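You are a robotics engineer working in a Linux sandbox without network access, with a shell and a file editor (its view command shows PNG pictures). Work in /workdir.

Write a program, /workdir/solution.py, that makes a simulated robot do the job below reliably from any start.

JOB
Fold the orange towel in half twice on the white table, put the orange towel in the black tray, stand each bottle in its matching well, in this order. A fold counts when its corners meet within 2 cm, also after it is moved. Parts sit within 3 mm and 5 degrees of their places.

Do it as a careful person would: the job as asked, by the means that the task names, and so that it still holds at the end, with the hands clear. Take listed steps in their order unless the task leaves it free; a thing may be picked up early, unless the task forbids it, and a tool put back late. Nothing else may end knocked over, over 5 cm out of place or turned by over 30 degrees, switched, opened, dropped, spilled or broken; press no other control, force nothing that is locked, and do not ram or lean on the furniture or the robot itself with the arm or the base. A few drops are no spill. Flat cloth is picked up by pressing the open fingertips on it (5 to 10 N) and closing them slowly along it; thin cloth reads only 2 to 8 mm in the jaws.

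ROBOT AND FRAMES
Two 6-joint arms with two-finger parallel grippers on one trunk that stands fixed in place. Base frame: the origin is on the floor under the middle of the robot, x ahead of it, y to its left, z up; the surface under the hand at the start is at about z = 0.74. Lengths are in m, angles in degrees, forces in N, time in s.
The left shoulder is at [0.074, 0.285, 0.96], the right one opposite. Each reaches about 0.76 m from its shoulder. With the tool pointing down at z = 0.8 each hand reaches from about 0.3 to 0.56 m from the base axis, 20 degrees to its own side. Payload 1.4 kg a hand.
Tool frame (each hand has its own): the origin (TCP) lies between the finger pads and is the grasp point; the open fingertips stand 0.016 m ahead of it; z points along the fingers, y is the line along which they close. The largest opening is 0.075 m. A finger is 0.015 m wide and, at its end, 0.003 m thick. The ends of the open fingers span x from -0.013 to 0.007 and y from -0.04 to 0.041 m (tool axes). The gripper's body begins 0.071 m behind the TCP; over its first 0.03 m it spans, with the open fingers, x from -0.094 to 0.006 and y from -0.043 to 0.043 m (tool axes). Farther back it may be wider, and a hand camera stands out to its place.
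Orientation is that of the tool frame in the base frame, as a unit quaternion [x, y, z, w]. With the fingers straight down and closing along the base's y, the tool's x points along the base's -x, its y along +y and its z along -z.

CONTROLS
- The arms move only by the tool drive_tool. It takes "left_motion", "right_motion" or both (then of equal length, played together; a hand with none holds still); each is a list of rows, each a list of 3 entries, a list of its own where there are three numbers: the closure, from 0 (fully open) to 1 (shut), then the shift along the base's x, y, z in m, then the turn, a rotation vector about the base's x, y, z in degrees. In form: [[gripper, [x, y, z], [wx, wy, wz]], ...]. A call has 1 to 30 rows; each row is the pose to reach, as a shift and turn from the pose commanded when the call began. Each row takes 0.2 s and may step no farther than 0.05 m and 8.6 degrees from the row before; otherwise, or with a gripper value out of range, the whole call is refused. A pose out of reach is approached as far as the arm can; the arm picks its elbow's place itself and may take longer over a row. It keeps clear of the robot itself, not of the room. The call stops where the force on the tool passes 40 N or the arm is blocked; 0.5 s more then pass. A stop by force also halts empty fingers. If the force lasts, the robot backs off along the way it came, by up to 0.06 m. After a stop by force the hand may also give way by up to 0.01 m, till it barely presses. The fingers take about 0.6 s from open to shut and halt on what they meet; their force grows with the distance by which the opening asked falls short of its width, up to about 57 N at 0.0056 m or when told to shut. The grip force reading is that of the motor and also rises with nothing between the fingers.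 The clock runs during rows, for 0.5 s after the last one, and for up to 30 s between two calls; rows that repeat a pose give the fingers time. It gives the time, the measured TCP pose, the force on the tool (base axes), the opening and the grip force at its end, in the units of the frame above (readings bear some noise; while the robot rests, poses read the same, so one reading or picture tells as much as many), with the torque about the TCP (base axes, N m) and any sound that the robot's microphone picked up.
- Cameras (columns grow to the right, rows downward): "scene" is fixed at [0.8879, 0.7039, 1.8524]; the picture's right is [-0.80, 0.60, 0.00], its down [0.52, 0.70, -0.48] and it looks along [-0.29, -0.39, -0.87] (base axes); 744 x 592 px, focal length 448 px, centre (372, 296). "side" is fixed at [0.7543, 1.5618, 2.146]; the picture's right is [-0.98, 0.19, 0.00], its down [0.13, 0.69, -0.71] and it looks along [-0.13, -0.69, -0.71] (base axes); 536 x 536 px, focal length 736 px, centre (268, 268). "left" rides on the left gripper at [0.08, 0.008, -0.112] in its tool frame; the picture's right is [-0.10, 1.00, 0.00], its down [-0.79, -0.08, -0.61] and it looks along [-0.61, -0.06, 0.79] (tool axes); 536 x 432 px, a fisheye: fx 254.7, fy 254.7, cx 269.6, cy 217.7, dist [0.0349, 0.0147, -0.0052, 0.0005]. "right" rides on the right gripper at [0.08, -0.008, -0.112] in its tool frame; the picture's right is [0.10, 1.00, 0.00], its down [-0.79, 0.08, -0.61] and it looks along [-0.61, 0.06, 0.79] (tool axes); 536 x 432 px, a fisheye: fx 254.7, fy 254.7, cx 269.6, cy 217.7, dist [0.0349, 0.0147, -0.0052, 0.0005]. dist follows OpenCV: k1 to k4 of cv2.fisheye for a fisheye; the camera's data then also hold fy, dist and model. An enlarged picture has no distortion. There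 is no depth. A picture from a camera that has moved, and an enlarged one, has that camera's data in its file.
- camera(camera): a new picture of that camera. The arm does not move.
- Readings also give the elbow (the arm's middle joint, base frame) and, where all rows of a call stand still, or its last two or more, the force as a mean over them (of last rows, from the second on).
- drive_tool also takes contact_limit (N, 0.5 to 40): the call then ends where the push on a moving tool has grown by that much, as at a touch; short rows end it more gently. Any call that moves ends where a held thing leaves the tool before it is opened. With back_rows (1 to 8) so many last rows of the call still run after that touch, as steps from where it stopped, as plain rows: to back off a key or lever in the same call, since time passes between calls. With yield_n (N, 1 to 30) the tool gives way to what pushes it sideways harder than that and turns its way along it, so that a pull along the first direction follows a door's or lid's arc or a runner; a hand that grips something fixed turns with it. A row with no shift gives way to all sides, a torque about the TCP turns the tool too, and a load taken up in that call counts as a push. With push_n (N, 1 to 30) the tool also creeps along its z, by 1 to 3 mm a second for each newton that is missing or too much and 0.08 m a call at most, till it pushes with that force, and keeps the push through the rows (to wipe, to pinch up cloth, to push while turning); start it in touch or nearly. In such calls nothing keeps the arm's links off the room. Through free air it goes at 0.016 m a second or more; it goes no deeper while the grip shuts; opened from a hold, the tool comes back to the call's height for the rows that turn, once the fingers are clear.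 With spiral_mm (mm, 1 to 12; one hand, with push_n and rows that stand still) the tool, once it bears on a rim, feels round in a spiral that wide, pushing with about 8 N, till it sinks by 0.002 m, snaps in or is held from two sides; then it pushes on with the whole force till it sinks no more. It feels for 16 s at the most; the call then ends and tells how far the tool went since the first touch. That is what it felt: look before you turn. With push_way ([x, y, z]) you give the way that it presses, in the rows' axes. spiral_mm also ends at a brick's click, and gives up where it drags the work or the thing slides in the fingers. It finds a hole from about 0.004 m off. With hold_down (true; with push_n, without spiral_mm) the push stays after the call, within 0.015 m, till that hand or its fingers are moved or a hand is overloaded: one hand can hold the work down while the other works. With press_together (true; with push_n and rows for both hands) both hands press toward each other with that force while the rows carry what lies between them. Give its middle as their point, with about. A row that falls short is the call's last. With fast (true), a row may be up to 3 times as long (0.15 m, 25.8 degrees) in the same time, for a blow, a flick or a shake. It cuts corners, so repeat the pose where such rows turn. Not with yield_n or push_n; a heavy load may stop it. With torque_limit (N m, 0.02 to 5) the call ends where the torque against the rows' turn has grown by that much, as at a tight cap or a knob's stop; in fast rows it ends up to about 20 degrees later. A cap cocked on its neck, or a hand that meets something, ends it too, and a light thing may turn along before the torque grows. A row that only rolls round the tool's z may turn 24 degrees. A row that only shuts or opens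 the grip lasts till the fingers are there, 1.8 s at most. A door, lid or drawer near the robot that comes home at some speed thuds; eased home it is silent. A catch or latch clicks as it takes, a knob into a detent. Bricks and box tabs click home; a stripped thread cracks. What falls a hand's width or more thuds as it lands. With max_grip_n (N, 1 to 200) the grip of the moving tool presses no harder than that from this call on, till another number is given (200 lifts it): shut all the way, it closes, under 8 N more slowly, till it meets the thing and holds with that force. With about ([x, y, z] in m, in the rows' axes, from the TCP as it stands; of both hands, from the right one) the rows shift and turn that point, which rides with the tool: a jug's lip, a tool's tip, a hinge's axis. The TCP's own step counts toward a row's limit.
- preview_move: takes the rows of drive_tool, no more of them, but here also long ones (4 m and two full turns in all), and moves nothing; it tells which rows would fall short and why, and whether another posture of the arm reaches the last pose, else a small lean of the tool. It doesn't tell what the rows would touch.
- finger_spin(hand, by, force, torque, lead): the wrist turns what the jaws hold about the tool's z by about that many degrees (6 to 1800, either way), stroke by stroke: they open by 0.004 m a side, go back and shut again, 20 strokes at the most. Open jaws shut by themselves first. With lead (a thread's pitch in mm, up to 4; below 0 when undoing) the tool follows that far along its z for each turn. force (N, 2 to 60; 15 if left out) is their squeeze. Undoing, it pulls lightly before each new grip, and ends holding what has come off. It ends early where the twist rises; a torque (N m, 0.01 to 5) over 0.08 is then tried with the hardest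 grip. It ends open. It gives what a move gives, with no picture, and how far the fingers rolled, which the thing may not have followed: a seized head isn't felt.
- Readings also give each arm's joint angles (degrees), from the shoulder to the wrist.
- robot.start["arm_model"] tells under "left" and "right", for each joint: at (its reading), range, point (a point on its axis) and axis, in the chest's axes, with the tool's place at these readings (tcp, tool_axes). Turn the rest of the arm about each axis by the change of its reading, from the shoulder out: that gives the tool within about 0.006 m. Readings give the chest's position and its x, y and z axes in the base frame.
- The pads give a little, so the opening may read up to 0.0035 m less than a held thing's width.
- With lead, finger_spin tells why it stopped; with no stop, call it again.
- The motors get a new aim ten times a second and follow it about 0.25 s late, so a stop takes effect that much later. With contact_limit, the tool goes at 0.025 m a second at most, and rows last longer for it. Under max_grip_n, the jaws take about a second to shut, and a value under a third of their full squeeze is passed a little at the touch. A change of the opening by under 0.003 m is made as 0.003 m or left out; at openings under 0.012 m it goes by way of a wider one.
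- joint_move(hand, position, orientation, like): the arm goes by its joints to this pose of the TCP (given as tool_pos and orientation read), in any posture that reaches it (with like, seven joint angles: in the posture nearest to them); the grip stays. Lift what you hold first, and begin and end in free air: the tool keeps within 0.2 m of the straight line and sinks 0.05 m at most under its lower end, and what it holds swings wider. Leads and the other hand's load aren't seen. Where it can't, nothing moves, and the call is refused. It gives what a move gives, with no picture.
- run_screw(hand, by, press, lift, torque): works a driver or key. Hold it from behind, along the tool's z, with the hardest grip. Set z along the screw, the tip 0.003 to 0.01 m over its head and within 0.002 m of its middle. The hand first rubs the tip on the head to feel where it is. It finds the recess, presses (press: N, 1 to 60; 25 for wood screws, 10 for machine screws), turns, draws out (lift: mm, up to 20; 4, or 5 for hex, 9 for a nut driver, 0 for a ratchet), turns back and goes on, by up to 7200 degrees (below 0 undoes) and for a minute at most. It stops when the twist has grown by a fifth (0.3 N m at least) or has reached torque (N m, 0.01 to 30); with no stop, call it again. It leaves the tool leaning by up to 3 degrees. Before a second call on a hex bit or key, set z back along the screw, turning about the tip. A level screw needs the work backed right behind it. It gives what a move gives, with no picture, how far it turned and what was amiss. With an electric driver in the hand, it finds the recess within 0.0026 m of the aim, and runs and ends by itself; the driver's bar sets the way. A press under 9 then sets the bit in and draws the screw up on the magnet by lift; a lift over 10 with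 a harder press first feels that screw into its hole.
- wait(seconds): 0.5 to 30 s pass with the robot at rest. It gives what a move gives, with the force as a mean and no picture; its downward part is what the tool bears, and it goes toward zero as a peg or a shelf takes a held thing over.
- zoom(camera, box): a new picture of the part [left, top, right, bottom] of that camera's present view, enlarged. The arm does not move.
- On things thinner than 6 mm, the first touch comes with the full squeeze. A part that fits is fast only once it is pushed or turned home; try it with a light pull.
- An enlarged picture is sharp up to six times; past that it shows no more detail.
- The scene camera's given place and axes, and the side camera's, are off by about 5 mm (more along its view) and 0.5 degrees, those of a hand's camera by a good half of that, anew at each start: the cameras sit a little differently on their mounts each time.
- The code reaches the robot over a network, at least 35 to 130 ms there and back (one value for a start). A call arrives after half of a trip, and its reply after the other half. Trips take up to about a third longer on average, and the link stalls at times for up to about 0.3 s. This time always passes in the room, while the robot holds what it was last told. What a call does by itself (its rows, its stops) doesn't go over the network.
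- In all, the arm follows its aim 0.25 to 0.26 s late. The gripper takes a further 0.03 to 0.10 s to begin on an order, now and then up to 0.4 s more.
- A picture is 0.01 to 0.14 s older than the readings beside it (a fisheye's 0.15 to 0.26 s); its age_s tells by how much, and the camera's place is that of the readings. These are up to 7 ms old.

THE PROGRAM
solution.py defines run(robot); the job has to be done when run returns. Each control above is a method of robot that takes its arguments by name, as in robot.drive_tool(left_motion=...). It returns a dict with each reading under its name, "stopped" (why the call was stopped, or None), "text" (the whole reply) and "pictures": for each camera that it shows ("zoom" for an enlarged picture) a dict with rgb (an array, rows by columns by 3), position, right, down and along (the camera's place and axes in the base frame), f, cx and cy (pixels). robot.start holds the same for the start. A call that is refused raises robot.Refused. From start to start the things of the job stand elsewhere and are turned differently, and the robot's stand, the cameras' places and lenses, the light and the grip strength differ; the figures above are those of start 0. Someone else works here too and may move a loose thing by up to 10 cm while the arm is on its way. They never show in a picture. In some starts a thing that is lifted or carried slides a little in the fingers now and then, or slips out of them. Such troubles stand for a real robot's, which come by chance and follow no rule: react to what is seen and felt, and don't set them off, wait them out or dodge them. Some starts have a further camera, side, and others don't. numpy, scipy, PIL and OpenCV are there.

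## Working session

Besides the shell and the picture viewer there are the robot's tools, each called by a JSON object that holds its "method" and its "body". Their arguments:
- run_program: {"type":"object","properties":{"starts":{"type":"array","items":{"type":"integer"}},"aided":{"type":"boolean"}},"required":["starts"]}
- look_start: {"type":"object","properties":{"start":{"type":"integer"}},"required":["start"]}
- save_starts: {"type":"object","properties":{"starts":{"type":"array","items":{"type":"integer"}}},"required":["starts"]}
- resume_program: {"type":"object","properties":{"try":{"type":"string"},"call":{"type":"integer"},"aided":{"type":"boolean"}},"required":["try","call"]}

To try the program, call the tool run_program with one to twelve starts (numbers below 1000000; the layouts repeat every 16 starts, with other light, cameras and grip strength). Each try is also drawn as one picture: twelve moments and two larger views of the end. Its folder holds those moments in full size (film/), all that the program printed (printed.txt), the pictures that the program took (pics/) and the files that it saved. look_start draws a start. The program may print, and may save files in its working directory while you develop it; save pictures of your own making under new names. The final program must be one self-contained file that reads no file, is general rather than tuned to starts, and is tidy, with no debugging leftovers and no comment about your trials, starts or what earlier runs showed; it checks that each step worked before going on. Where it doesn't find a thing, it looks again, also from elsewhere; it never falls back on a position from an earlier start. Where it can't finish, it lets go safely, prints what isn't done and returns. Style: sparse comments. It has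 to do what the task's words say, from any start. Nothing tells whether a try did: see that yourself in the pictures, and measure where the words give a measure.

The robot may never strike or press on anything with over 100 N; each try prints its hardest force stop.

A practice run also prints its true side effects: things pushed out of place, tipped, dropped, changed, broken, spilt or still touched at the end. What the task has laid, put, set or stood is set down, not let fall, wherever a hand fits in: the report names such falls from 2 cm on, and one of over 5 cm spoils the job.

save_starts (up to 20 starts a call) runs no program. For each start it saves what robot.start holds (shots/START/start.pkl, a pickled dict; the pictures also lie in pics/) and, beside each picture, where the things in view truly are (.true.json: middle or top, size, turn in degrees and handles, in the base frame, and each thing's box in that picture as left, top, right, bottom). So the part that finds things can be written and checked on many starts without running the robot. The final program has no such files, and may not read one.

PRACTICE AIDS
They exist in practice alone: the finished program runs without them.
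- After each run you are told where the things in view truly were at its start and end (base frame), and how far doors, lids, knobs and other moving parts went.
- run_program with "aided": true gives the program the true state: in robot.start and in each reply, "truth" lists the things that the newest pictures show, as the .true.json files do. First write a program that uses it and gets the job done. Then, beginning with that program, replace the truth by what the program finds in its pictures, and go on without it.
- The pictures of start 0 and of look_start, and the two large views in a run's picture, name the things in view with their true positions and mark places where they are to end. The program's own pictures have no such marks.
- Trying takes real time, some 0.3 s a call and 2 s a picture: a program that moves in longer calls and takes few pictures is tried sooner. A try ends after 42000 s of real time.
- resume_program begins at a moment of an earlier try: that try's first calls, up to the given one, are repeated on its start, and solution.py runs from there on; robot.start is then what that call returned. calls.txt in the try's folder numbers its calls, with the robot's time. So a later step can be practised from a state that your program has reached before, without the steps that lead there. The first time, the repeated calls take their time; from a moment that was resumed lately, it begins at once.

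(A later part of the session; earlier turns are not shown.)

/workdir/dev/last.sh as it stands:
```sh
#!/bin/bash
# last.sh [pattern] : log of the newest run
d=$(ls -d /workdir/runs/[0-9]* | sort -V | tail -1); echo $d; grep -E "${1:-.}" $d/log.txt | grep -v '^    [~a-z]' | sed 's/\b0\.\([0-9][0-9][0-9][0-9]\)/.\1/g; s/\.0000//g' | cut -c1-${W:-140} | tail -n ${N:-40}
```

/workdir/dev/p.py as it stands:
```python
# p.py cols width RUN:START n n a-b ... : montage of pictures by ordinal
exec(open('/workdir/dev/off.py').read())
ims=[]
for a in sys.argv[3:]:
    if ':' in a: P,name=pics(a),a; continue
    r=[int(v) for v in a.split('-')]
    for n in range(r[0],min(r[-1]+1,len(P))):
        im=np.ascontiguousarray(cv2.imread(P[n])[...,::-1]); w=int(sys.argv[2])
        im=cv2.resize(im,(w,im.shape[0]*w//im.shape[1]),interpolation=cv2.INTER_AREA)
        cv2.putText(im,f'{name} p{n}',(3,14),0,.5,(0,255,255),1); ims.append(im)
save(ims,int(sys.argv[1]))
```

{"method": "run_program", "body": {"starts": [182,183,185,188,189,190,191,192,193,194,200,202], "aided": true}}

```text
start 182: the program ran to its end; ended at 10784 s after 7056 calls; force stops 0; side effects: none; picture: runs/147_start182/film.png
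truly, at the start (base frame, m): orange towel middle [0.469, 0.289, 0.76], its own corners [[0.447, 0.352, 0.743], [0.341, 0.279, 0.743], [0.599, 0.153, 0.746], [0.488, 0.399, 0.746]], 35% lying open; white table top [0.6, 0.065, 0.74], turned -90.0 degrees; black tray top [0.42, -0.158, 0.744], turned -90.0 degrees; glaze bottle middle [0.252, -0.382, 0.795], turned -143.0 degrees; polish bottle middle [0.349, -0.343, 0.795], turned -166.0 degrees; sealant bottle middle [0.665, -0.273, 0.79], turned 138.0 degrees; compound bottle middle [0.419, -0.407, 0.79], turned -111.0 degrees; wax bottle middle [0.562, -0.37, 0.785], turned 127.0 degrees; black tray middle [0.42, -0.125, 0.755], turned -90.0 degrees
truly, at the end (base frame, m): orange towel middle [0.44, -0.15, 0.756], its own corners [[0.375, -0.05, 0.761], [0.372, -0.049, 0.754], [0.37, -0.055, 0.748], [0.374, -0.058, 0.767]], 26% lying open; white table top [0.6, 0.065, 0.74], turned -90.0 degrees; black tray top [0.42, -0.165, 0.744], turned -90.0 degrees; glaze bottle middle [0.53, -0.013, 0.799], turned -13.0 degrees; polish bottle middle [0.474, -0.013, 0.799], turned -167.0 degrees; sealant bottle middle [0.421, -0.011, 0.794], turned 149.0 degrees; compound bottle middle [0.366, -0.013, 0.794], turned -92.0 degrees; wax bottle middle [0.314, -0.012, 0.789], turned 27.0 degrees; black tray middle [0.42, -0.132, 0.755], turned -90.0 degrees
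Done.

start 183: the program ran to its end; ended at 682 s after 475 calls; force stops 0; side effects: none; picture: runs/147_start183/film.png
truly, at the start (base frame, m): orange towel middle [0.398, 0.407, 0.759], its own corners [[0.324, 0.462, 0.743], [0.294, 0.348, 0.743], [0.573, 0.357, 0.745], [0.408, 0.523, 0.743]], 31% lying open; white table top [0.55, 0.115, 0.74], turned -90.0 degrees; black tray top [0.37, -0.108, 0.744], turned -90.0 degrees; glaze bottle middle [0.327, -0.305, 0.795], turned 20.0 degrees; polish bottle middle [0.395, -0.37, 0.795], turned 10.0 degrees; sealant bottle middle [0.257, -0.414, 0.79], turned 83.0 degrees; compound bottle middle [0.481, -0.403, 0.79], turned 16.0 degrees; wax bottle middle [0.638, -0.307, 0.785], turned 86.0 degrees; black tray middle [0.37, -0.075, 0.755], turned -90.0 degrees; timing belt middle [0.43, -0.735, 0.751], turned 0.0 degrees
truly, at the end (base frame, m): orange towel middle [0.372, -0.088, 0.756], its own corners [[0.299, 0.007, 0.76], [0.294, 0.005, 0.755], [0.296, 0.004, 0.749], [0.295, -0.005, 0.767]], 26% lying open; white table top [0.55, 0.115, 0.74], turned -90.0 degrees; black tray top [0.37, -0.108, 0.744], turned -90.0 degrees; glaze bottle middle [0.479, 0.045, 0.799], turned 30.0 degrees; polish bottle middle [0.423, 0.044, 0.799], turned 30.0 degrees; sealant bottle middle [0.37, 0.044, 0.794], turned 166.0 degrees; compound bottle middle [0.315, 0.044, 0.794], turned 16.0 degrees; wax bottle middle [0.263, 0.045, 0.789], turned 166.0 degrees; timing belt middle [0.43, -0.735, 0.751], turned 0.0 degrees; black tray middle [0.37, -0.075, 0.755], turned -90.0 degrees
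truly, parts that move: brown kit box lid flap turns from 90 (shut) to 0 (open) degrees: 0 at the start, 0 to 0 on the way, 0 at the end
Done.

start 185: the program ran to its end; ended at 5061 s after 3192 calls; force stops 0; side effects: none; picture: runs/147_start185/film.png
truly, at the start (base frame, m): orange towel middle [0.547, 0.208, 0.759], its own corners [[0.536, 0.275, 0.744], [0.444, 0.196, 0.743], [0.683, 0.078, 0.745], [0.569, 0.313, 0.745]], 33% lying open; white table top [0.65, 0.015, 0.74], turned -90.0 degrees; black tray top [0.47, -0.208, 0.744], turned -90.0 degrees; glaze bottle middle [0.366, -0.401, 0.795], turned -32.0 degrees; polish bottle middle [0.578, -0.475, 0.795], turned -21.0 degrees; sealant bottle middle [0.5, -0.46, 0.79], turned -180.0 degrees; compound bottle middle [0.461, -0.383, 0.79], turned -35.0 degrees; wax bottle middle [0.689, -0.463, 0.785], turned 178.0 degrees; black tray middle [0.47, -0.175, 0.755], turned -90.0 degrees
truly, at the end (base frame, m): orange towel middle [0.478, -0.198, 0.756], its own corners [[0.413, -0.1, 0.764], [0.409, -0.114, 0.77], [0.403, -0.098, 0.747], [0.41, -0.098, 0.755]], 25% lying open; white table top [0.65, 0.015, 0.74], turned -90.0 degrees; black tray top [0.47, -0.21, 0.744], turned -91.0 degrees; glaze bottle middle [0.58, -0.059, 0.799], turned 8.0 degrees; polish bottle middle [0.526, -0.058, 0.799], turned -31.0 degrees; sealant bottle middle [0.471, -0.058, 0.794], turned -140.0 degrees; compound bottle middle [0.416, -0.057, 0.794], turned -25.0 degrees; wax bottle middle [0.364, -0.056, 0.789], turned -152.0 degrees; black tray middle [0.47, -0.177, 0.755], turned -91.0 degrees
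Done.

start 188: the program ran to its end; ended at 670 s after 461 calls; force stops 1, the hardest at 40 N; side effects: none; picture: runs/147_start188/film.png
truly, at the start (base frame, m): orange towel middle [0.568, 0.34, 0.758], its own corners [[0.517, 0.393, 0.743], [0.452, 0.284, 0.743], [0.734, 0.286, 0.746], [0.581, 0.444, 0.743]], 36% lying open; white table top [0.65, 0.115, 0.74], turned -90.0 degrees; black tray top [0.47, -0.108, 0.744], turned -90.0 degrees; glaze bottle middle [0.397, -0.325, 0.795], turned 175.0 degrees; polish bottle middle [0.549, -0.28, 0.795], turned -102.0 degrees; sealant bottle middle [0.729, -0.203, 0.79], turned 67.0 degrees; compound bottle middle [0.321, -0.295, 0.79], turned -160.0 degrees; wax bottle middle [0.527, -0.355, 0.785], turned 179.0 degrees; black tray middle [0.47, -0.075, 0.755], turned -90.0 degrees
truly, at the end (base frame, m): orange towel middle [0.457, -0.104, 0.756], its own corners [[0.368, -0.024, 0.759], [0.363, -0.026, 0.754], [0.361, -0.032, 0.749], [0.369, -0.036, 0.766]], 26% lying open; white table top [0.65, 0.115, 0.74], turned -90.0 degrees; black tray top [0.471, -0.108, 0.744], turned -90.0 degrees; glaze bottle middle [0.581, 0.045, 0.799], turned 165.0 degrees; polish bottle middle [0.527, 0.045, 0.799], turned -93.0 degrees; sealant bottle middle [0.472, 0.046, 0.794], turned 53.0 degrees; compound bottle middle [0.417, 0.044, 0.794], turned -160.0 degrees; wax bottle middle [0.364, 0.046, 0.789], turned -130.0 degrees
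Done.

start 189: the program ran to its end; ended at 940 s after 630 calls; force stops 0; side effects: none; picture: runs/147_start189/film.png
truly, at the start (base frame, m): orange towel middle [0.463, 0.168, 0.761], its own corners [[0.446, 0.237, 0.743], [0.363, 0.152, 0.743], [0.596, 0.103, 0.743], [0.467, 0.261, 0.757]], 29% lying open; white table top [0.65, 0.015, 0.74], turned -90.0 degrees; black tray top [0.47, -0.208, 0.744], turned -90.0 degrees; glaze bottle middle [0.339, -0.383, 0.795], turned 102.0 degrees; polish bottle middle [0.507, -0.378, 0.795], turned -86.0 degrees; sealant bottle middle [0.317, -0.462, 0.79], turned 25.0 degrees; compound bottle middle [0.4, -0.479, 0.79], turned -57.0 degrees; wax bottle middle [0.639, -0.391, 0.785], turned -43.0 degrees; black tray middle [0.47, -0.175, 0.755], turned -90.0 degrees
truly, at the end (base frame, m): orange towel middle [0.464, -0.193, 0.756], its own corners [[0.376, -0.108, 0.757], [0.372, -0.112, 0.753], [0.377, -0.116, 0.747], [0.38, -0.119, 0.771]], 26% lying open; white table top [0.65, 0.015, 0.74], turned -90.0 degrees; black tray top [0.47, -0.208, 0.744], turned -90.0 degrees; glaze bottle middle [0.579, -0.056, 0.799], turned 151.0 degrees; polish bottle middle [0.525, -0.056, 0.799], turned -66.0 degrees; sealant bottle middle [0.469, -0.056, 0.794], turned 55.0 degrees; compound bottle middle [0.416, -0.056, 0.794], turned -37.0 degrees; wax bottle middle [0.363, -0.055, 0.789], turned -23.0 degrees; black tray middle [0.47, -0.175, 0.755], turned -90.0 degrees
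Done.

start 190: the program ran to its end; ended at 710 s after 507 calls; force stops 0; side effects: none; picture: runs/147_start190/film.png
truly, at the start (base frame, m): orange towel middle [0.505, 0.301, 0.761], its own corners [[0.462, 0.36, 0.743], [0.394, 0.252, 0.743], [0.676, 0.253, 0.745], [0.519, 0.42, 0.744]], 30% lying open; white table top [0.65, 0.115, 0.74], turned -90.0 degrees; black tray top [0.47, -0.108, 0.744], turned -90.0 degrees; glaze bottle middle [0.437, -0.388, 0.795], turned -154.0 degrees; polish bottle middle [0.514, -0.387, 0.795], turned -126.0 degrees; sealant bottle middle [0.534, -0.306, 0.79], turned -42.0 degrees; compound bottle middle [0.339, -0.334, 0.79], turned 60.0 degrees; wax bottle middle [0.788, -0.207, 0.785], turned 98.0 degrees; black tray middle [0.47, -0.075, 0.755], turned -90.0 degrees
truly, at the end (base frame, m): orange towel middle [0.466, -0.107, 0.756], its own corners [[0.382, -0.017, 0.762], [0.381, -0.02, 0.755], [0.386, -0.02, 0.749], [0.381, -0.033, 0.768]], 25% lying open; white table top [0.65, 0.115, 0.74], turned -90.0 degrees; black tray top [0.471, -0.107, 0.744], turned -90.0 degrees; glaze bottle middle [0.58, 0.046, 0.799], turned -124.0 degrees; polish bottle middle [0.527, 0.046, 0.799], turned -110.0 degrees; sealant bottle middle [0.471, 0.045, 0.794], turned -41.0 degrees; compound bottle middle [0.417, 0.044, 0.794], turned 72.0 degrees; wax bottle middle [0.364, 0.046, 0.789], turned 124.0 degrees
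Done.

start 191: the program ran to its end; ended at 693 s after 486 calls; force stops 0; side effects: none; picture: runs/147_start191/film.png
truly, at the start (base frame, m): orange towel middle [0.442, 0.337, 0.759], its own corners [[0.431, 0.39, 0.743], [0.325, 0.319, 0.743], [0.594, 0.226, 0.747], [0.461, 0.445, 0.745]], 34% lying open; white table top [0.55, 0.115, 0.74], turned -90.0 degrees; black tray top [0.37, -0.108, 0.744], turned -90.0 degrees; glaze bottle middle [0.284, -0.402, 0.795], turned 40.0 degrees; polish bottle middle [0.578, -0.117, 0.795], turned 149.0 degrees; sealant bottle middle [0.736, -0.26, 0.79], turned 174.0 degrees; compound bottle middle [0.405, -0.394, 0.79], turned 57.0 degrees; wax bottle middle [0.394, -0.316, 0.785], turned 118.0 degrees; black tray middle [0.37, -0.075, 0.755], turned -90.0 degrees
truly, at the end (base frame, m): orange towel middle [0.371, -0.094, 0.756], its own corners [[0.292, -0.008, 0.76], [0.295, 0.002, 0.755], [0.29, 0.002, 0.75], [0.287, -0.021, 0.766]], 26% lying open; white table top [0.55, 0.115, 0.74], turned -90.0 degrees; black tray top [0.37, -0.108, 0.744], turned -90.0 degrees; glaze bottle middle [0.478, 0.044, 0.799], turned 150.0 degrees; polish bottle middle [0.425, 0.044, 0.799], turned 139.0 degrees; sealant bottle middle [0.37, 0.044, 0.794], turned 174.0 degrees; compound bottle middle [0.316, 0.045, 0.794], turned 98.0 degrees; wax bottle middle [0.263, 0.044, 0.789], turned -170.0 degrees; timing belt middle [0.43, -0.735, 0.751], turned 0.0 degrees; black tray middle [0.37, -0.075, 0.755], turned -90.0 degrees
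truly, parts that move: brown kit box lid flap turns from 90 (shut) to 0 (open) degrees: 0 at the start, 0 to 0 on the way, 0 at the end
Done.

start 192: the program ran to its end; ended at 651 s after 453 calls; force stops 0; side effects: none; picture: runs/147_start192/film.png
truly, at the start (base frame, m): orange towel middle [0.423, 0.229, 0.76], its own corners [[0.398, 0.278, 0.743], [0.293, 0.218, 0.743], [0.557, 0.095, 0.746], [0.434, 0.325, 0.747]], 35% lying open; white table top [0.55, 0.065, 0.74], turned -90.0 degrees; black tray top [0.37, -0.158, 0.744], turned -90.0 degrees; glaze bottle middle [0.266, -0.332, 0.795], turned 4.0 degrees; polish bottle middle [0.383, -0.345, 0.795], turned -53.0 degrees; sealant bottle middle [0.661, -0.224, 0.79], turned -32.0 degrees; compound bottle middle [0.274, -0.435, 0.79], turned 103.0 degrees; wax bottle middle [0.682, -0.352, 0.785], turned -171.0 degrees; black tray middle [0.37, -0.125, 0.755], turned -90.0 degrees
truly, at the end (base frame, m): orange towel middle [0.366, -0.143, 0.756], its own corners [[0.281, -0.068, 0.768], [0.275, -0.056, 0.756], [0.276, -0.059, 0.749], [0.274, -0.075, 0.747]], 26% lying open; white table top [0.55, 0.065, 0.74], turned -90.0 degrees; black tray top [0.37, -0.157, 0.744], turned -90.0 degrees; glaze bottle middle [0.478, -0.005, 0.799], turned 104.0 degrees; polish bottle middle [0.424, -0.005, 0.799], turned -3.0 degrees; sealant bottle middle [0.372, -0.004, 0.794], turned -2.0 degrees; compound bottle middle [0.316, -0.005, 0.794], turned 153.0 degrees; wax bottle middle [0.264, -0.004, 0.789], turned -91.0 degrees; black tray middle [0.37, -0.124, 0.755], turned -90.0 degrees
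Done.

start 193: the program ran to its end; ended at 1058 s after 749 calls; force stops 0; side effects: none; picture: runs/147_start193/film.png
truly, at the start (base frame, m): orange towel middle [0.506, 0.284, 0.761], its own corners [[0.497, 0.341, 0.743], [0.38, 0.297, 0.743], [0.609, 0.182, 0.745], [0.541, 0.387, 0.744]], 31% lying open; white table top [0.6, 0.065, 0.74], turned -90.0 degrees; black tray top [0.42, -0.158, 0.744], turned -90.0 degrees; glaze bottle middle [0.331, -0.355, 0.795], turned 174.0 degrees; polish bottle middle [0.449, -0.423, 0.795], turned 26.0 degrees; sealant bottle middle [0.375, -0.418, 0.79], turned -113.0 degrees; compound bottle middle [0.449, -0.331, 0.79], turned 153.0 degrees; wax bottle middle [0.698, -0.322, 0.785], turned 121.0 degrees; black tray middle [0.42, -0.125, 0.755], turned -90.0 degrees
truly, at the end (base frame, m): orange towel middle [0.419, -0.149, 0.756], its own corners [[0.328, -0.084, 0.765], [0.336, -0.068, 0.762], [0.343, -0.052, 0.753], [0.337, -0.053, 0.747]], 27% lying open; white table top [0.6, 0.065, 0.74], turned -90.0 degrees; black tray top [0.42, -0.158, 0.744], turned -90.0 degrees; glaze bottle middle [0.53, -0.005, 0.799], turned -116.0 degrees; polish bottle middle [0.474, -0.006, 0.799], turned 56.0 degrees; sealant bottle middle [0.42, -0.006, 0.794], turned -93.0 degrees; compound bottle middle [0.429, -0.226, 0.777], turned 169.0 degrees; wax bottle middle [0.314, -0.005, 0.789], turned 171.0 degrees; black tray middle [0.421, -0.125, 0.755], turned -90.0 degrees
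Not done: stand the yellow bottle in its well

start 194: the program ran to its end; ended at 11885 s after 7618 calls; force stops 0; side effects: none; picture: runs/147_start194/film.png
truly, at the start (base frame, m): orange towel middle [0.401, 0.299, 0.761], its own corners [[0.381, 0.376, 0.743], [0.305, 0.28, 0.743], [0.555, 0.202, 0.746], [0.42, 0.399, 0.753]], 31% lying open; white table top [0.5, 0.165, 0.74], turned -90.0 degrees; black tray top [0.32, -0.058, 0.744], turned -90.0 degrees; glaze bottle middle [0.23, -0.24, 0.795], turned -153.0 degrees; polish bottle middle [0.319, -0.304, 0.795], turned 35.0 degrees; sealant bottle middle [0.592, -0.2, 0.79], turned -62.0 degrees; compound bottle middle [0.459, -0.337, 0.79], turned 74.0 degrees; wax bottle middle [0.611, -0.043, 0.785], turned -3.0 degrees; black tray middle [0.32, -0.025, 0.755], turned -90.0 degrees
truly, at the end (base frame, m): orange towel middle [0.522, 0.293, 0.749], its own corners [[0.54, 0.204, 0.743], [0.564, 0.092, 0.744], [0.323, 0.205, 0.756], [0.495, 0.473, 0.787]], 60% lying open; white table top [0.5, 0.165, 0.74], turned -90.0 degrees; black tray top [0.317, -0.057, 0.744], turned -89.0 degrees; glaze bottle middle [0.23, -0.24, 0.795], turned -153.0 degrees; polish bottle middle [0.319, -0.304, 0.795], turned 35.0 degrees; sealant bottle middle [0.592, -0.2, 0.79], turned -62.0 degrees; compound bottle middle [0.459, -0.337, 0.79], turned 74.0 degrees; wax bottle middle [0.611, -0.043, 0.785], turned -3.0 degrees; timing belt middle [0.38, -0.685, 0.751], turned 0.0 degrees; brown kit box lid flap middle [0.335, -0.791, 0.741], turned to 0.0 degrees (shut 90.0, open 0.0)
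truly, parts that move: brown kit box lid flap turns from 90 (shut) to 0 (open) degrees: 0 at the start, 0 to 0 on the way, 0 at the end
Not done: fold the towel and put it in the tray; stand the bottles in their wells

start 200: the program ran to its end; ended at 4592 s after 2861 calls; force stops 0; side effects: none; picture: runs/147_start200/film.png
truly, at the start (base frame, m): orange towel middle [0.514, 0.331, 0.757], its own corners [[0.42, 0.381, 0.743], [0.425, 0.267, 0.743], [0.696, 0.282, 0.746], [0.507, 0.446, 0.744]], 37% lying open; white table top [0.6, 0.165, 0.74], turned -90.0 degrees; black tray top [0.42, -0.058, 0.744], turned -90.0 degrees; glaze bottle middle [0.317, -0.303, 0.795], turned -42.0 degrees; polish bottle middle [0.559, -0.305, 0.795], turned 73.0 degrees; sealant bottle middle [0.497, -0.231, 0.79], turned 166.0 degrees; compound bottle middle [0.666, -0.306, 0.79], turned -68.0 degrees; wax bottle middle [0.35, -0.231, 0.785], turned 157.0 degrees; black tray middle [0.42, -0.025, 0.755], turned -90.0 degrees; timing belt middle [0.48, -0.685, 0.751], turned 0.0 degrees; brown kit box lid flap middle [0.435, -0.791, 0.741], turned to 0.0 degrees (shut 90.0, open 0.0)
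truly, at the end (base frame, m): orange towel middle [0.409, -0.05, 0.755], its own corners [[0.32, 0.026, 0.747], [0.315, 0.028, 0.754], [0.321, 0.034, 0.757], [0.319, 0.018, 0.77]], 26% lying open; white table top [0.6, 0.165, 0.74], turned -90.0 degrees; black tray top [0.421, -0.06, 0.744], turned -90.0 degrees; glaze bottle middle [0.531, 0.091, 0.799], turned -52.0 degrees; polish bottle middle [0.477, 0.093, 0.799], turned 83.0 degrees; sealant bottle middle [0.423, 0.094, 0.794], turned 157.0 degrees; compound bottle middle [0.369, 0.093, 0.794], turned -49.0 degrees; wax bottle middle [0.315, 0.093, 0.789], turned 148.0 degrees; timing belt middle [0.48, -0.685, 0.751], turned 0.0 degrees
truly, parts that move: brown kit box lid flap turns from 90 (shut) to 0 (open) degrees: 0 at the start, 0 to 0 on the way, 0 at the end
Done.

start 202: the program ran to its end; ended at 769 s after 550 calls; force stops 0; side effects: none; picture: runs/147_start202/film.png
truly, at the start (base frame, m): orange towel middle [0.391, 0.441, 0.758], its own corners [[0.297, 0.494, 0.743], [0.282, 0.376, 0.743], [0.572, 0.387, 0.745], [0.384, 0.566, 0.743]], 36% lying open; white table top [0.5, 0.165, 0.74], turned -90.0 degrees; black tray top [0.32, -0.058, 0.744], turned -90.0 degrees; glaze bottle middle [0.537, -0.105, 0.795], turned 32.0 degrees; polish bottle middle [0.228, -0.286, 0.795], turned -157.0 degrees; sealant bottle middle [0.314, -0.278, 0.79], turned -179.0 degrees; compound bottle middle [0.374, -0.335, 0.79], turned 69.0 degrees; wax bottle middle [0.691, -0.154, 0.785], turned -141.0 degrees; black tray middle [0.32, -0.025, 0.755], turned -90.0 degrees
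truly, at the end (base frame, m): orange towel middle [0.318, -0.058, 0.757], its own corners [[0.254, 0.043, 0.76], [0.242, 0.037, 0.757], [0.244, 0.036, 0.751], [0.246, 0.033, 0.769]], 25% lying open; white table top [0.5, 0.165, 0.74], turned -90.0 degrees; black tray top [0.321, -0.059, 0.744], turned -90.0 degrees; glaze bottle middle [0.429, 0.093, 0.799], turned 61.0 degrees; polish bottle middle [0.375, 0.094, 0.799], turned 63.0 degrees; sealant bottle middle [0.321, 0.093, 0.794], turned 144.0 degrees; compound bottle middle [0.266, 0.093, 0.794], turned 58.0 degrees; wax bottle middle [0.214, 0.093, 0.789], turned -11.0 degrees; timing belt middle [0.38, -0.685, 0.751], turned 0.0 degrees
Done.
```

```bash
cd /workdir; for d in runs/147_start*; do echo "== $d"; grep -E '\] (gap|stage)|setback' $d/log.txt | cut -c1-130 | awk '{k=$3" "$4" "$5" "$6" "$7" "$8; if (k==p) {n++} else {if (n) print "   x" n+1; n=0; print}; p=k}' | grep -v -E 'stage (take2|settle|fold_along|fold1|stow)' | head -24; done
```

```text
== runs/147_start182
[36 p11] stage fold_across
[197 p45] gap right [ 0.   0.  20.4 20.4] ((462 76 743) (8 -5 14) (444 432 746) (5 -12 6))
[200 p46] gap left [0.  8.5 2.2 8.8] ((462 76 743) (8 -5 14) (444 432 746) (5 -12 6))
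[200 p46] setback the corners do not meet
[208 p46] stage fold_across
[763 p143] setback the fingers did not catch the towel
[1204 p217] setback the towel would not lie flat
[1212 p217] stage fold_across
[1531 p272] setback the fingers did not catch the towel
[1853 p333] gap right [ 0.   0.  32.7 32.7] ((493 105 743) (1 -9 9) (423 446 743) (15 -19 11))
[1856 p334] gap left [ 0.  13.5  3.6 14. ] ((493 105 743) (1 -9 9) (423 446 743) (15 -19 11))
[1856 p334] setback the corners do not meet
[1864 p334] stage fold_across
[2226 p399] setback the fingers did not catch the towel
[2630 p470] setback the towel is not where it was
   x2
[2862 p510] setback the towel would not lie flat
[2870 p510] stage fold_across
[3183 p562] setback the fingers did not catch the towel
   x2
[3849 p674] setback the towel would not lie flat
[3857 p674] stage fold_across
[4475 p788] gap right [ 0.5  0.  36.  36. ] ((500 98 748) (-2 -5 15) (444 448 743) (3 -14 12))
[4478 p789] gap left [ 0.5 10.5 -0.9 10.5] ((500 98 748) (-2 -5 15) (444 448 743) (3 -14 12))
== runs/147_start183
[36 p11] stage fold_across
[46 p14] setback the towel is not where it was
[175 p43] gap right [2. 0. 7. 7.] ((428 113 747) (1 -1 11) (425 471 744) (-3 -10 9))
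[178 p44] gap left [ 2.   8.5 -4.9  8.7] ((428 113 747) (1 -1 11) (425 471 744) (-3 -10 9))
[259 p67] gap right [ 9.   2.  16.1 16.2] (ALL 9 (423 301 744) ((3 3 6) (5 -1 12) (-3 3 17)))
[262 p68] gap left [10.   0.  -2.3 10. ] (ALL 9 (423 301 744) ((3 3 6) (5 -1 12) (-3 3 17)))
[317 p86] stage bottles
== runs/147_start185
[36 p11] stage fold_across
[253 p55] gap right [1.5    0.     1.1174 1.5   ] ((483 33 747) (-1 -6 15) (492 388 743) (-3 -8 12))
[256 p56] gap left [ 1.   4.  -0.9  4.1] ((483 33 747) (-1 -6 15) (492 388 743) (-3 -8 12))
[337 p79] gap right [12.5  5.5  6.2 13.7] (ALL 21 (476 198 744) ((21 -1 6) (3 4 7) (0 2 20)))
[340 p80] gap left [22.   0.  20.4 25.4] (ALL 21 (476 198 744) ((21 -1 6) (3 4 7) (0 2 20)))
[340 p80] setback the corners do not meet
[348 p80] stage fold_across
[402 p90] setback the fingers did not catch the towel
   x6
[1381 p262] setback the towel would not lie flat
[1389 p262] stage fold_across
[2126 p388] setback the fingers did not catch the towel
[2399 p433] setback the towel would not lie flat
[2407 p433] stage fold_across
[2660 p474] setback the towel is out of reach
[2912 p522] gap right [ 0.   0.  14.8 14.8] ((510 39 743) (-2 -8 11) (481 391 743) (1 -12 9))
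[2915 p523] gap left [ 0.5  7.  -5.7  7. ] ((510 39 743) (-2 -8 11) (481 391 743) (1 -12 9))
[2991 p545] gap right [ 7.   3.  12.3 12.6] (ALL 20 (497 196 743) ((5 -1 7) (8 -4 19) (-12 -1 22)))
[2994 p546] gap left [19.5  0.   5.8 19.5] (ALL 20 (497 196 743) ((5 -1 7) (8 -4 19) (-12 -1 22)))
[3038 p561] stage bottles
== runs/147_start188
[36 p11] stage fold_across
[167 p40] gap right [1.5 0.  nan 1.5] ((507 119 749) (-2 -11 4) (525 474 745) (2 -15 13))
[170 p41] gap left [ 0.5 12.  -0.1 12. ] ((507 119 749) (-2 -11 4) (525 474 745) (2 -15 13))
[248 p63] gap right [9.5 0.  nan 9.5] (ALL 13 (507 295 745) ((11 0 4) (12 -5 10) (4 -3 17)))
[251 p64] gap left [ 9.   0.  -1.9  9. ] (ALL 13 (507 295 745) ((11 0 4) (12 -5 10) (4 -3 17)))
[295 p79] stage bottles
== runs/147_start189
[36 p11] stage fold_across
[92 p21] setback the fingers did not catch the towel
[357 p73] gap right [ 1.   0.  12.5 12.5] ((505 32 743) (3 -5 16) (509 388 743) (0 -15 13))
[360 p74] gap left [0.5 8.5 2.7 8.9] ((505 32 743) (3 -5 16) (509 388 743) (0 -15 13))
[438 p96] gap right [ 8.   0.5 10.3 10.3] (ALL 11 (490 189 743) ((4 6 6) (8 0 10) (-2 -3 24)))
[441 p97] gap left [11.5  3.   8.5 13.9] (ALL 11 (490 189 743) ((4 6 6) (8 0 10) (-2 -3 24)))
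[485 p112] stage bottles
== runs/147_start190
[36 p11] stage fold_across
[156 p38] gap right [ 2.  0. nan  2.] ((495 111 746) (7 -2 11) (497 468 744) (-1 -9 11))
[159 p39] gap left [ 3.   8.  -4.9  8.5] ((495 111 746) (7 -2 11) (497 468 744) (-1 -9 11))
[235 p61] gap right [ 5.5  9.  16.2 18.5] (ALL 14 (491 298 743) ((-1 9 5) (8 5 15) (-6 8 21)))
[238 p62] gap left [13.   0.   4.8 13. ] (ALL 14 (491 298 743) ((-1 9 5) (8 5 15) (-6 8 21)))
[293 p79] stage bottles
[411 p107] setback the yellow bottle left the fingers
== runs/147_start191
[36 p11] stage fold_across
[158 p38] gap right [ 0.   0.  -2.3  0. ] ((436 133 747) (-4 -2 6) (444 491 743) (0 -14 14))
[161 p39] gap left [1.5 9.5 0.8 9.6] ((436 133 747) (-4 -2 6) (444 491 743) (0 -14 14))
[253 p64] gap right [6.  3.5 9.  9.6] (ALL 13 (441 298 746) ((4 -4 4) (-1 1 8) (-7 3 17)))
[256 p65] gap left [11.   0.   0.5 11. ] (ALL 13 (441 298 746) ((4 -4 4) (-1 1 8) (-7 3 17)))
[311 p83] stage bottles
== runs/147_start192
[36 p11] stage fold_across
[179 p42] gap right [1.5    0.     0.8866 1.5   ] ((417 81 746) (-3 -16 4) (405 433 743) (10 -14 11))
[182 p43] gap left [ 0.  10.5  1.7 10.6] ((417 81 746) (-3 -16 4) (405 433 743) (10 -14 11))
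[259 p65] gap right [ 7.5  0.  18.4 18.4] (ALL 16 (414 230 744) ((14 -2 3) (16 -2 10) (6 -11 21)))
[262 p66] gap left [12.5  8.   5.5 14.8] (ALL 16 (414 230 744) ((14 -2 3) (16 -2 10) (6 -11 21)))
[306 p81] stage bottles
== runs/147_start193
[36 p11] stage fold_across
[346 p70] gap right [0.5    0.     1.0762 1.0762] ((450 80 744) (-6 -8 7) (440 436 743) (-1 -10 11))
[349 p71] gap left [ 1.5  8.5 -1.7  8.6] ((450 80 744) (-6 -8 7) (440 436 743) (-1 -10 11))
[426 p93] gap right [ 8.   2.5 10.7 11. ] (ALL 15 (431 242 744) ((7 -5 4) (3 -3 14) (-8 -3 17)))
[429 p94] gap left [12.   0.   0.8 12. ] (ALL 15 (431 242 744) ((7 -5 4) (3 -3 14) (-8 -3 17)))
[478 p110] stage bottles
[613 p141] setback the yellow bottle left the fingers
[627 p145] setback the yellow bottle is not where it was
== runs/147_start194
[36 p11] stage fold_across
[289 p61] gap right [ 0.   0.  34.4 34.4] ((446 173 748) (11 1 13) (430 525 745) (-5 -5 10))
[292 p62] gap left [ 1.   5.  -1.6  5.1] ((446 173 748) (11 1 13) (430 525 745) (-5 -5 10))
[292 p62] setback the corners do not meet
[300 p62] stage fold_across
[446 p89] setback the fingers did not catch the towel
   x2
[1316 p238] setback the towel would not lie flat
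[1324 p238] stage fold_across
[2375 p418] gap right [ 0.   0.  32.7 32.7] ((467 193 743) (-1 1 6) (434 541 743) (11 -10 14))
[2378 p419] gap left [ 0.5  7.  13.2 14.9] ((467 193 743) (-1 1 6) (434 541 743) (11 -10 14))
[2378 p419] setback the corners do not meet
[2386 p419] stage fold_across
[2555 p450] setback the fingers did not catch the towel
[3238 p570] setback the towel left the fingers
[3410 p596] setback the towel would not lie flat
[3418 p596] stage fold_across
[3580 p623] setback the fingers did not catch the towel
[4378 p749] setback the towel would not lie flat
[4386 p749] stage fold_across
[4557 p777] setback the towel is out of reach
[5142 p873] setback the fingers did not catch the towel
[5397 p914] setback the towel would not lie flat
[5405 p914] stage fold_across
== runs/147_start200
[36 p11] stage fold_across
[208 p47] gap right [0.  0.  8.5 8.5] ((460 153 743) (3 14 0) (436 522 747) (9 -23 8))
[211 p48] gap left [ 0. 20.  1. 20.] ((460 153 743) (3 14 0) (436 522 747) (9 -23 8))
[211 p48] setback the corners do not meet
[219 p48] stage fold_across
[344 p72] setback the fingers did not catch the towel
   x2
[1262 p232] setback the towel would not lie flat
[1270 p232] stage fold_across
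[2263 p399] setback the towel would not lie flat
[2271 p399] stage fold_across
[2514 p446] gap right [2.  0.  9.6 9.6] ((443 189 746) (3 -10 12) (443 541 743) (-2 -12 12))
[2517 p447] gap left [ 1.5  9.  -3.4  9.1] ((443 189 746) (3 -10 12) (443 541 743) (-2 -12 12))
[2599 p470] gap right [ 9.5  1.  19.2 19.3] (ALL 14 (441 350 743) ((6 6 6) (14 -1 9) (1 3 22)))
[2602 p471] gap left [11.   0.   5.8 11. ] (ALL 14 (441 350 743) ((6 6 6) (14 -1 9) (1 3 22)))
[2646 p486] stage bottles
[2746 p509] setback the yellow bottle is not where it was
== runs/147_start202
[36 p11] stage fold_across
[46 p14] setback the towel is not where it was
   x2
[250 p57] gap right [3.  0.  8.6 8.6] ((426 186 748) (1 -2 16) (426 540 743) (-3 -9 6))
[253 p58] gap left [ 0.   8.5 -0.5  8.5] ((426 186 748) (1 -2 16) (426 540 743) (-3 -9 6))
[335 p81] gap right [ 4.   4.  16.3 16.8] (ALL 16 (412 353 744) ((4 6 7) (12 -4 11) (-2 4 21)))
[338 p82] gap left [12.5  0.   3.9 12.5] (ALL 16 (412 353 744) ((4 6 7) (12 -4 11) (-2 4 21)))
[393 p100] stage bottles
```

```bash
cd /workdir && cat dev/spv.sh dev/pulls.py | head -60; awk '/^\[208 /{f=1} /^\[1204 /{f=0} f' runs/147_start182/log.txt | grep -E 'shape|pull' | cut -c1-150 | head -60
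```

```text
cd /workdir; dev/last.sh 'stowed|oblong|snap|crash|Error|held|shut|Setback'; d=$(ls -d runs/[0-9]* | sort -V | tail -1); n=$(grep '\] held' $d/log.txt | tail -1| sed 's/.* p\([0-9]*\)\].*/\1/'); python3 dev/p.py 3 340 $(basename $d | sed 's/_start/:/') $((n+1))-$((n+12))
# pulls.py BATCH [starts] : top-down tiles of every survey, with the pull chosen
exec(open('/workdir/dev/off.py').read())
N=int(os.environ.get('N',200)); COLS=int(os.environ.get('COLS',9))
ds=sorted(glob.glob(f'/workdir/runs/{sys.argv[1]}_*'),key=lambda d:int(d.split('start')[-1]))
if len(sys.argv)>2: ds=[d for d in ds if d.split('start')[-1] in sys.argv[2:]]
ims=[]
for d in ds:
    if not os.path.exists(d+'/marks.pkl'): continue
    row=[]; c=np.array([.46,.36]); H=.37
    px=lambda p:(((c+H-np.asarray(p))[...,::-1])/(2*H)*N).round().astype(np.int32)
    for pic,tag,m in pickle.load(open(d+'/marks.pkl','rb')):
        if tag=='shape':
            f=pics(d)[pic]
            v=load(f,'left'); t=np.linspace(H,-H,N)
            u=v.project(np.stack([c[0]+t[:,None]+0*t,c[1]+t[None]+0*t[:,None],np.full((N,N),.745)],-1)).astype(np.float32)
            im=cv2.remap(v.raw,u[...,0],u[...,1],cv2.INTER_LINEAR); row.append(im)
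            for tip,out,clean,op in m[2]: cv2.circle(im,px(tip),3,(0,255,0) if clean>.3 else (255,0,255),-1)
            cv2.putText(im,d.split('start')[-1]+':'+str(pic),(2,12),0,.45,(0,0,255),1)
        else: cv2.arrowedLine(row[-1],px(m[1][0]),px(m[2]),(0,0,255),1)
    ims+=row+[row[0]*0]*(-len(row)%COLS if os.environ.get('ROWS') else 0)
save(ims,COLS)
[214 p48] shape 0.5110 0.0000 (((449 420) (470 71) (462 76) (444 432)) 0.5100)
[214 p48] pull 0.0000 FR [0.4661 0.0667] 1.0000 [0.697  0.0981]
[214 p48] pull 0.0000 hoist [0.2919 0.0611] 0.0000 [0.31   0.0781]
[234 p52] shape 0.2632 0.0000 (((462 383) (452 132) (419 123) (486 385)) 0.2700)
[234 p52] pull 0.0000 L [0.4743 0.3821] 0.0000 [0.59   0.5981]
[252 p55] shape 0.2861 0.0000 (((573 601) (558 342) (527 327) (599 600)) 0.2900)
[252 p55] pull 0.0000 NR [0.388 0.359] 1.0000 [0.31   0.1131]
[273 p59] shape 0.2923 0.0000 (((407 414) (473 146) (477 132) (439 426)) 0.3000)
[273 p59] pull 0.0000 FR [0.4645 0.1332] 1.0000 [0.697  0.0981]
[295 p63] shape 0.4559 0.0000 (((488 407) (687 112) (698 97) (522 403)) 0.4700)
[295 p63] pull 0.0000 NL [0.4799 0.4088] 0.0000 [0.33   0.5881]
[314 p66] shape 0.4531 0.0000 (((363 602) (615 363) (632 359) (383 605)) 0.4700)
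[314 p66] pull 0.0000 NR [0.4968 0.2414] 0.9820 [0.31   0.1131]
[336 p70] shape 0.5044 0.0000 (((460 497) (480 142) (497 129) (478 486)) 0.5200)
[336 p70] pull 0.0000 FL [0.4699 0.4806] 0.0000 [0.67   0.5781]
[355 p73] shape 0.4809 0.0000 (((695 573) (584 257) (599 242) (705 562)) 0.5000)
[355 p73] pull 0.0000 FR [0.5873 0.2518] 1.0000 [0.697  0.0981]
[376 p77] shape 0.5043 0.0000 (((708 466) (684 114) (692 100) (730 454)) 0.5200)
[376 p77] pull 0.0000 NR [0.5157 0.1134] 1.0000 [0.31   0.1131]
[397 p81] shape 0.4889 0.0000 (((647 330) (435 42) (437 33) (660 308)) 0.5100)
[397 p81] pull 0.0000 NL [0.5114 0.4076] 0.9809 [0.33   0.5881]
[418 p85] shape 0.4914 0.0000 (((496 571) (482 214) (490 204) (521 560)) 0.5200)
[418 p85] pull 0.0000 FR [0.4783 0.2099] 1.0000 [0.697  0.0981]
[418 p85] pull 0.0000 hoist [0.3423 0.5805] 0.0000 [0.31   0.0781]
[438 p89] shape 0.3421 0.0000 (((431 183) (566 225) (594 277) (440 227)) 0.3500)
[438 p89] pull 0.0000 L [0.5044 0.3258] 0.0000 [0.59   0.5981]
[457 p92] shape 0.3643 0.0000 (((528 443) (670 516) (666 588) (546 487)) 0.3700)
[457 p92] pull 0.0000 NR [0.4015 0.3735] 0.0000 [0.31   0.1131]
[476 p95] shape 0.4203 0.0000 (((414 201) (547 350) (538 400) (401 256)) 0.4300)
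[476 p95] pull 0.0000 FL [0.5307 0.397 ] 0.2912 [0.67   0.5781]
[494 p98] shape 0.4131 0.0000 (((553 369) (698 520) (691 559) (541 426)) 0.4100)
[494 p98] pull 0.0000 FR [0.5944 0.2902] 0.2449 [0.697  0.0981]
[513 p101] shape 0.4340 0.0000 (((624 164) (762 335) (759 376) (620 237)) 0.4300)
[513 p101] pull 0.0000 NL [0.5932 0.4   ] 0.5929 [0.33   0.5881]
[532 p104] shape 0.4268 0.0000 (((466 393) (498 610) (473 644) (430 460)) 0.4300)
[532 p104] pull 0.0000 FL [0.4681 0.6515] 1.0000 [0.67   0.5781]
[553 p108] shape 0.3842 0.0000 (((482 400) (552 610) (675 531) (494 433)) 0.3900)
[553 p108] pull 0.0000 NR [0.3939 0.2816] 0.0000 [0.31   0.1131]
[572 p111] shape 0.3827 0.0114 (((407 222) (472 439) (595 368) (420 253)) 0.3900)
[572 p111] pull 0.0000 FR [0.4736 0.1702] 0.4184 [0.697  0.0981]
[591 p114] shape 0.3696 0.0000 (((637 43) (626 332) (754 302) (613 144)) 0.3700)
[591 p114] pull 0.0000 NL [0.5195 0.3098] 1.0000 [0.33   0.5881]
[617 p119] shape 0.4184 0.0855 (((531 292) (432 613) (562 576) (410 428)) 0.4400)
[617 p119] pull 0.0000 NR [0.3706 0.2653] 1.0000 [0.31   0.1131]
[617 p119] pull 0.0000 hoist [0.5172 0.2959] 0.0000 [0.31   0.0781]
[639 p123] shape 0.3816 0.0000 (((308 106) (411 420) (551 387) (496 367)) 0.3800)
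[639 p123] pull 0.0000 L [0.4115 0.422 ] 0.0000 [0.59   0.5981]
[657 p126] shape 0.3826 0.0000 (((321 410) (606 592) (658 479) (618 498)) 0.3900)
[657 p126] pull 0.0000 NR [0.3136 0.4131] 0.2669 [0.31   0.1131]
[675 p129] shape 0.5038 0.0000 (((312 113) (326 437) (609 461) (483 386)) 0.4900)
[675 p129] pull 0.0000 FL [0.6377 0.4484] 0.1741 [0.67   0.5781]
[691 p131] shape 0.5393 0.0000 (((387 150) (371 490) (659 544) (534 445)) 0.5200)
[691 p131] pull 0.0000 FR [0.65   0.3953] 0.0000 [0.697  0.0981]
[707 p133] shape 0.7668 0.0000 (((342 165) (513 476) (792 260) (664 214)) 0.7900)
[707 p133] pull 0.0000 NR [0.3358 0.1694] 1.0000 [0.31   0.1131]
[725 p136] shape 0.7503 0.0000 (((320 119) (458 432) (783 285) (637 212)) 0.7800)
[725 p136] pull 0.0000 NL [0.4508 0.4301] 1.0000 [0.33   0.5881]
[747 p140] shape 0.7851 0.0000 (((245 266) (352 592) (674 479) (552 373)) 0.8200)
[747 p140] pull 0.0000 FR [0.6249 0.2731] 0.7009 [0.672  0.0701]
[772 p145] shape 0.6908 0.1712 (((245 266) (352 592) (674 479) (552 372)) 0.8200)
```

```bash
cd /workdir && awk '/stage stow/{f=1} f' runs/147_start193/log.txt | grep -v raw | cut -c1-190 | sed -n '1,200p' | grep -E 'snap|yellow|setback|stage|\[6[0-4]|\[59' | head -60; echo; grep -E 'call.*(stop|force)' runs/147_start188/log.txt | cut -c1-250; cat runs/147_start188/printed.txt
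```

```text
[429 p94] stage stow
[436 p97] snap ALL 15 (431 242 744) ((7 -5 4) (3 -3 14) (-8 -3 17))
[447 p100] snap ALL 16 (317 260 744) ((4 7 4) (1 3 14) (1 -9 17))
[467 p105] snap ALL 30 (316 256 744) ((4 6 4) (1 -5 14) (-1 -24 17))
[469 p106] snap ALL 33 (340 93 744) ((6 6 3) (-1 -9 11) (-8 -24 22))
[471 p107] snap ALL 36 (338 -60 748) ((6 1 5) (-2 -16 14) (-9 -32 17))
[472 p107] stage settle
[478 p110] snap ALL 35 (338 -54 748) ((5 1 5) (-2 -15 14) (-10 -31 17))
[478 p110] stage bottles
[481 p111] inspect yellow 0.6000 0.3333 [-1.1 -1.7 -3. ]
[481 p111] inspect yellow 0.6200 0.3333 [-3.8  0.1 -2.2]
[484 p112] spot yellow True 1.7932 1.0000 1.0000 foot [ 440.9 -337.2  739.1] err [-8.5 -6.  -0.9]
[552 p128] spot yellow True 1.6000 0.9677 0.9094 foot [ 441.4 -337.8  740.1] err [-7.7 -6.8  0.1]
[580 p134] spot yellow True 1.8000 1.0000 0.9434 foot [ 444.  -335.7  739. ] err [-5.3 -4.9 -1. ]
[590 p137] regard 1.0000 [-0.4361 -0.2028  0.2817] [-0.1754  0.1666  0.0673]
[590 p137] sight (0.9709 1.0000 105) [  3.6  -2.  -14.4] [-0.0491 -0.0611] true [  5.  -3. -13.] 1
[593 p138] regard 1.0000 [-0.2103 -0.1539  0.557 ] [-0.1636  0.0874  0.0634]
[593 p138] sight (0.9907 1.0000 113) [ -2.2   0.1 -13.9] [ 0.2046 -0.0205] true [  1.  -1. -13.] 1
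[596 p139] regard 1.0000 [ 0.0632 -0.1575  0.3992] [ 0.024  0.036 -0.009]
[596 p139] sight (0.9813 1.0000 113) [ -0.3  -0.5 -16.5] [0.3567 0.0384] true [  3.  -1. -15.] 1
[597 p139] lower [-0.9 -0.3 -8.9] [0.7 1.2 0.2]
[598 p139] lower [ -0.9   0.7 -16.1] [ 0.8  0.  -1.3]
[599 p139] lower [  0.9   0.  -22.7] [ 3.6  2.3 -0.2]
[600 p139] lower [  0.5   0.1 -29.1] [-0.5  1.3  0.5]
[601 p139] lower [  0.9   1.3 -37.2] [-3.  -2.8  0.6]
[602 p139] lower [  1.8   0.2 -41.9] [ 0.  -0.6  1.6]
[603 p139] lower [  1.8   0.3 -42.2] [-0.6 -0.6  4.2]
[603 p139] sunk 0.0257
[605 p139] plan yellow True 0.0157 0.0119 ((9.9994 0.4098) (-0.0000 0.0000)) [ 0.3607 -0.0089  0.744 ] [0. 0. 1.]
[608 p140] spot yellow True 2.0000 1.0000 0.8904 foot [ 442.3 -337.1  742.6] err [-7.  -6.3  2.6]
[608 p140] hover yellow [-1.7 -1.4  3.6] [-0.0046 -0.0034  1.    ] [-0.9  0.6 -2.1]
[611 p141] straddle 0.9677 [ 0.4 -1.8 -2.8] [-0.0084 -0.0024  1.    ]
[612 p141] route 0.3036 18 0.0853
[613 p141] call right astray [  55.1 -199.4   -2.2] 6.9000 stopped in row 10 (right hand): the held thing left the tool; the commanded pose is now the measured one
[613 p141] setback the yellow bottle left the fingers
[618 p142] inspect green 0.9800 0.9852 [-0.0795  0.5198  0.0543]
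[618 p142] inspect yellow 0.6200 0.3333 [ 0.1717 -1.3775 -0.8663]
[618 p142] inspect blue 1.0000 0.8368 [-0.6586  1.3221  1.093 ]
[618 p142] inspect red 1.0000 0.9004 [ 1.3874  1.0787 -0.1956]
[618 p142] inspect white 0.9250 0.9105 [ 1.5 -0.7  1.9]
[618 p142] inspect green 0.9800 0.9853 [-0.0895  0.876   0.2306]
[618 p142] inspect yellow 0.6000 0.3333 [-0.3 -1.6 -0.7]
[618 p142] inspect blue 1.0000 0.7957 [-0.7154  0.8576  1.2592]
[618 p142] inspect red 1.0000 0.8934 [ 1.   2.1 -0.1]
[618 p142] inspect white 0.9250 0.9088 [1.5 0.  2.2]
[621 p143] spot yellow True 0.9983 0.8846 0.0000 foot [ 522.3 -114.1  772.7] err [ 70.8 114.2  41.2]
[621 p143] spot yellow False 1.0000 0.7907 0.0000 foot [530.6 -58.4 794.1] err [ 50.8 158.7   9.4]
[621 p143] spot yellow False 0.9998 0.7679 0.0000 foot [ 540.5 -271.1  762.9] err [ 65.5 -48.7   9.5]
[621 p143] spot yellow False 0.9462 0.6500 0.0000 foot [418.4   9.5 780. ] err [  4.6 187.7   7.5]
[621 p143] spot yellow False 0.9371 0.6102 0.0000 foot [ 525.1 -210.6  787.2] err [ 62.2 -23.5  16.5]
[624 p144] spot yellow True 1.3583 0.7903 0.7500 foot [ 423.9 -260.3  762. ] err [-12.2 -42.9  34.2]
[624 p144] spot yellow True 1.1965 0.6935 0.6730 foot [ 440.4 -220.4  759.9] err [-2.1  7.4 31.5]
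[624 p144] spot yellow True 1.0000 0.8387 0.0000 foot [ 302.3 -263.6  760.8] err [-127.9  -42.3   33.6]
[624 p144] spot yellow False 1.0000 0.6667 0.0000 foot [ 323.9 -117.   772.8] err [-85.2 106.2  40.8]
[624 p144] spot yellow True 1.0000 0.6316 0.0000 foot [ 265.8 -105.2  741.3] err [-164.8  119.6   14.3]
[624 p144] spot yellow False 1.2786 0.7258 0.7500 foot [ 443.  -231.6  796. ] err [-31.7 -28.9   9.1]
[624 p144] spot yellow False 1.1929 0.9839 0.3600 foot [ 402.5 -274.3  788.3] err [-8.1 -4.2  4.9]
[624 p144] spot yellow False 1.0608 0.6290 0.7226 foot [ 376.8 -264.3  772.3] err [ -6.2 -42.4   8.9]
[624 p144] spot yellow False 1.0307 0.7500 0.4511 foot [285.6   1.6 796.9] err [-107.8  196.3    6.8]
[624 p144] spot yellow False 0.9999 0.7213 0.0000 foot [ 565.6 -131.5  756.1] err [108.2 134.2  -8.7]

[207 p50] call left  [ 1.5 -0.   9.8] 0.7000 stopped in row 5 (left hand): the force on the tool passed its limit at 40 N (the readings are from after the stop); the commanded pose is now the measured one
Done.
```

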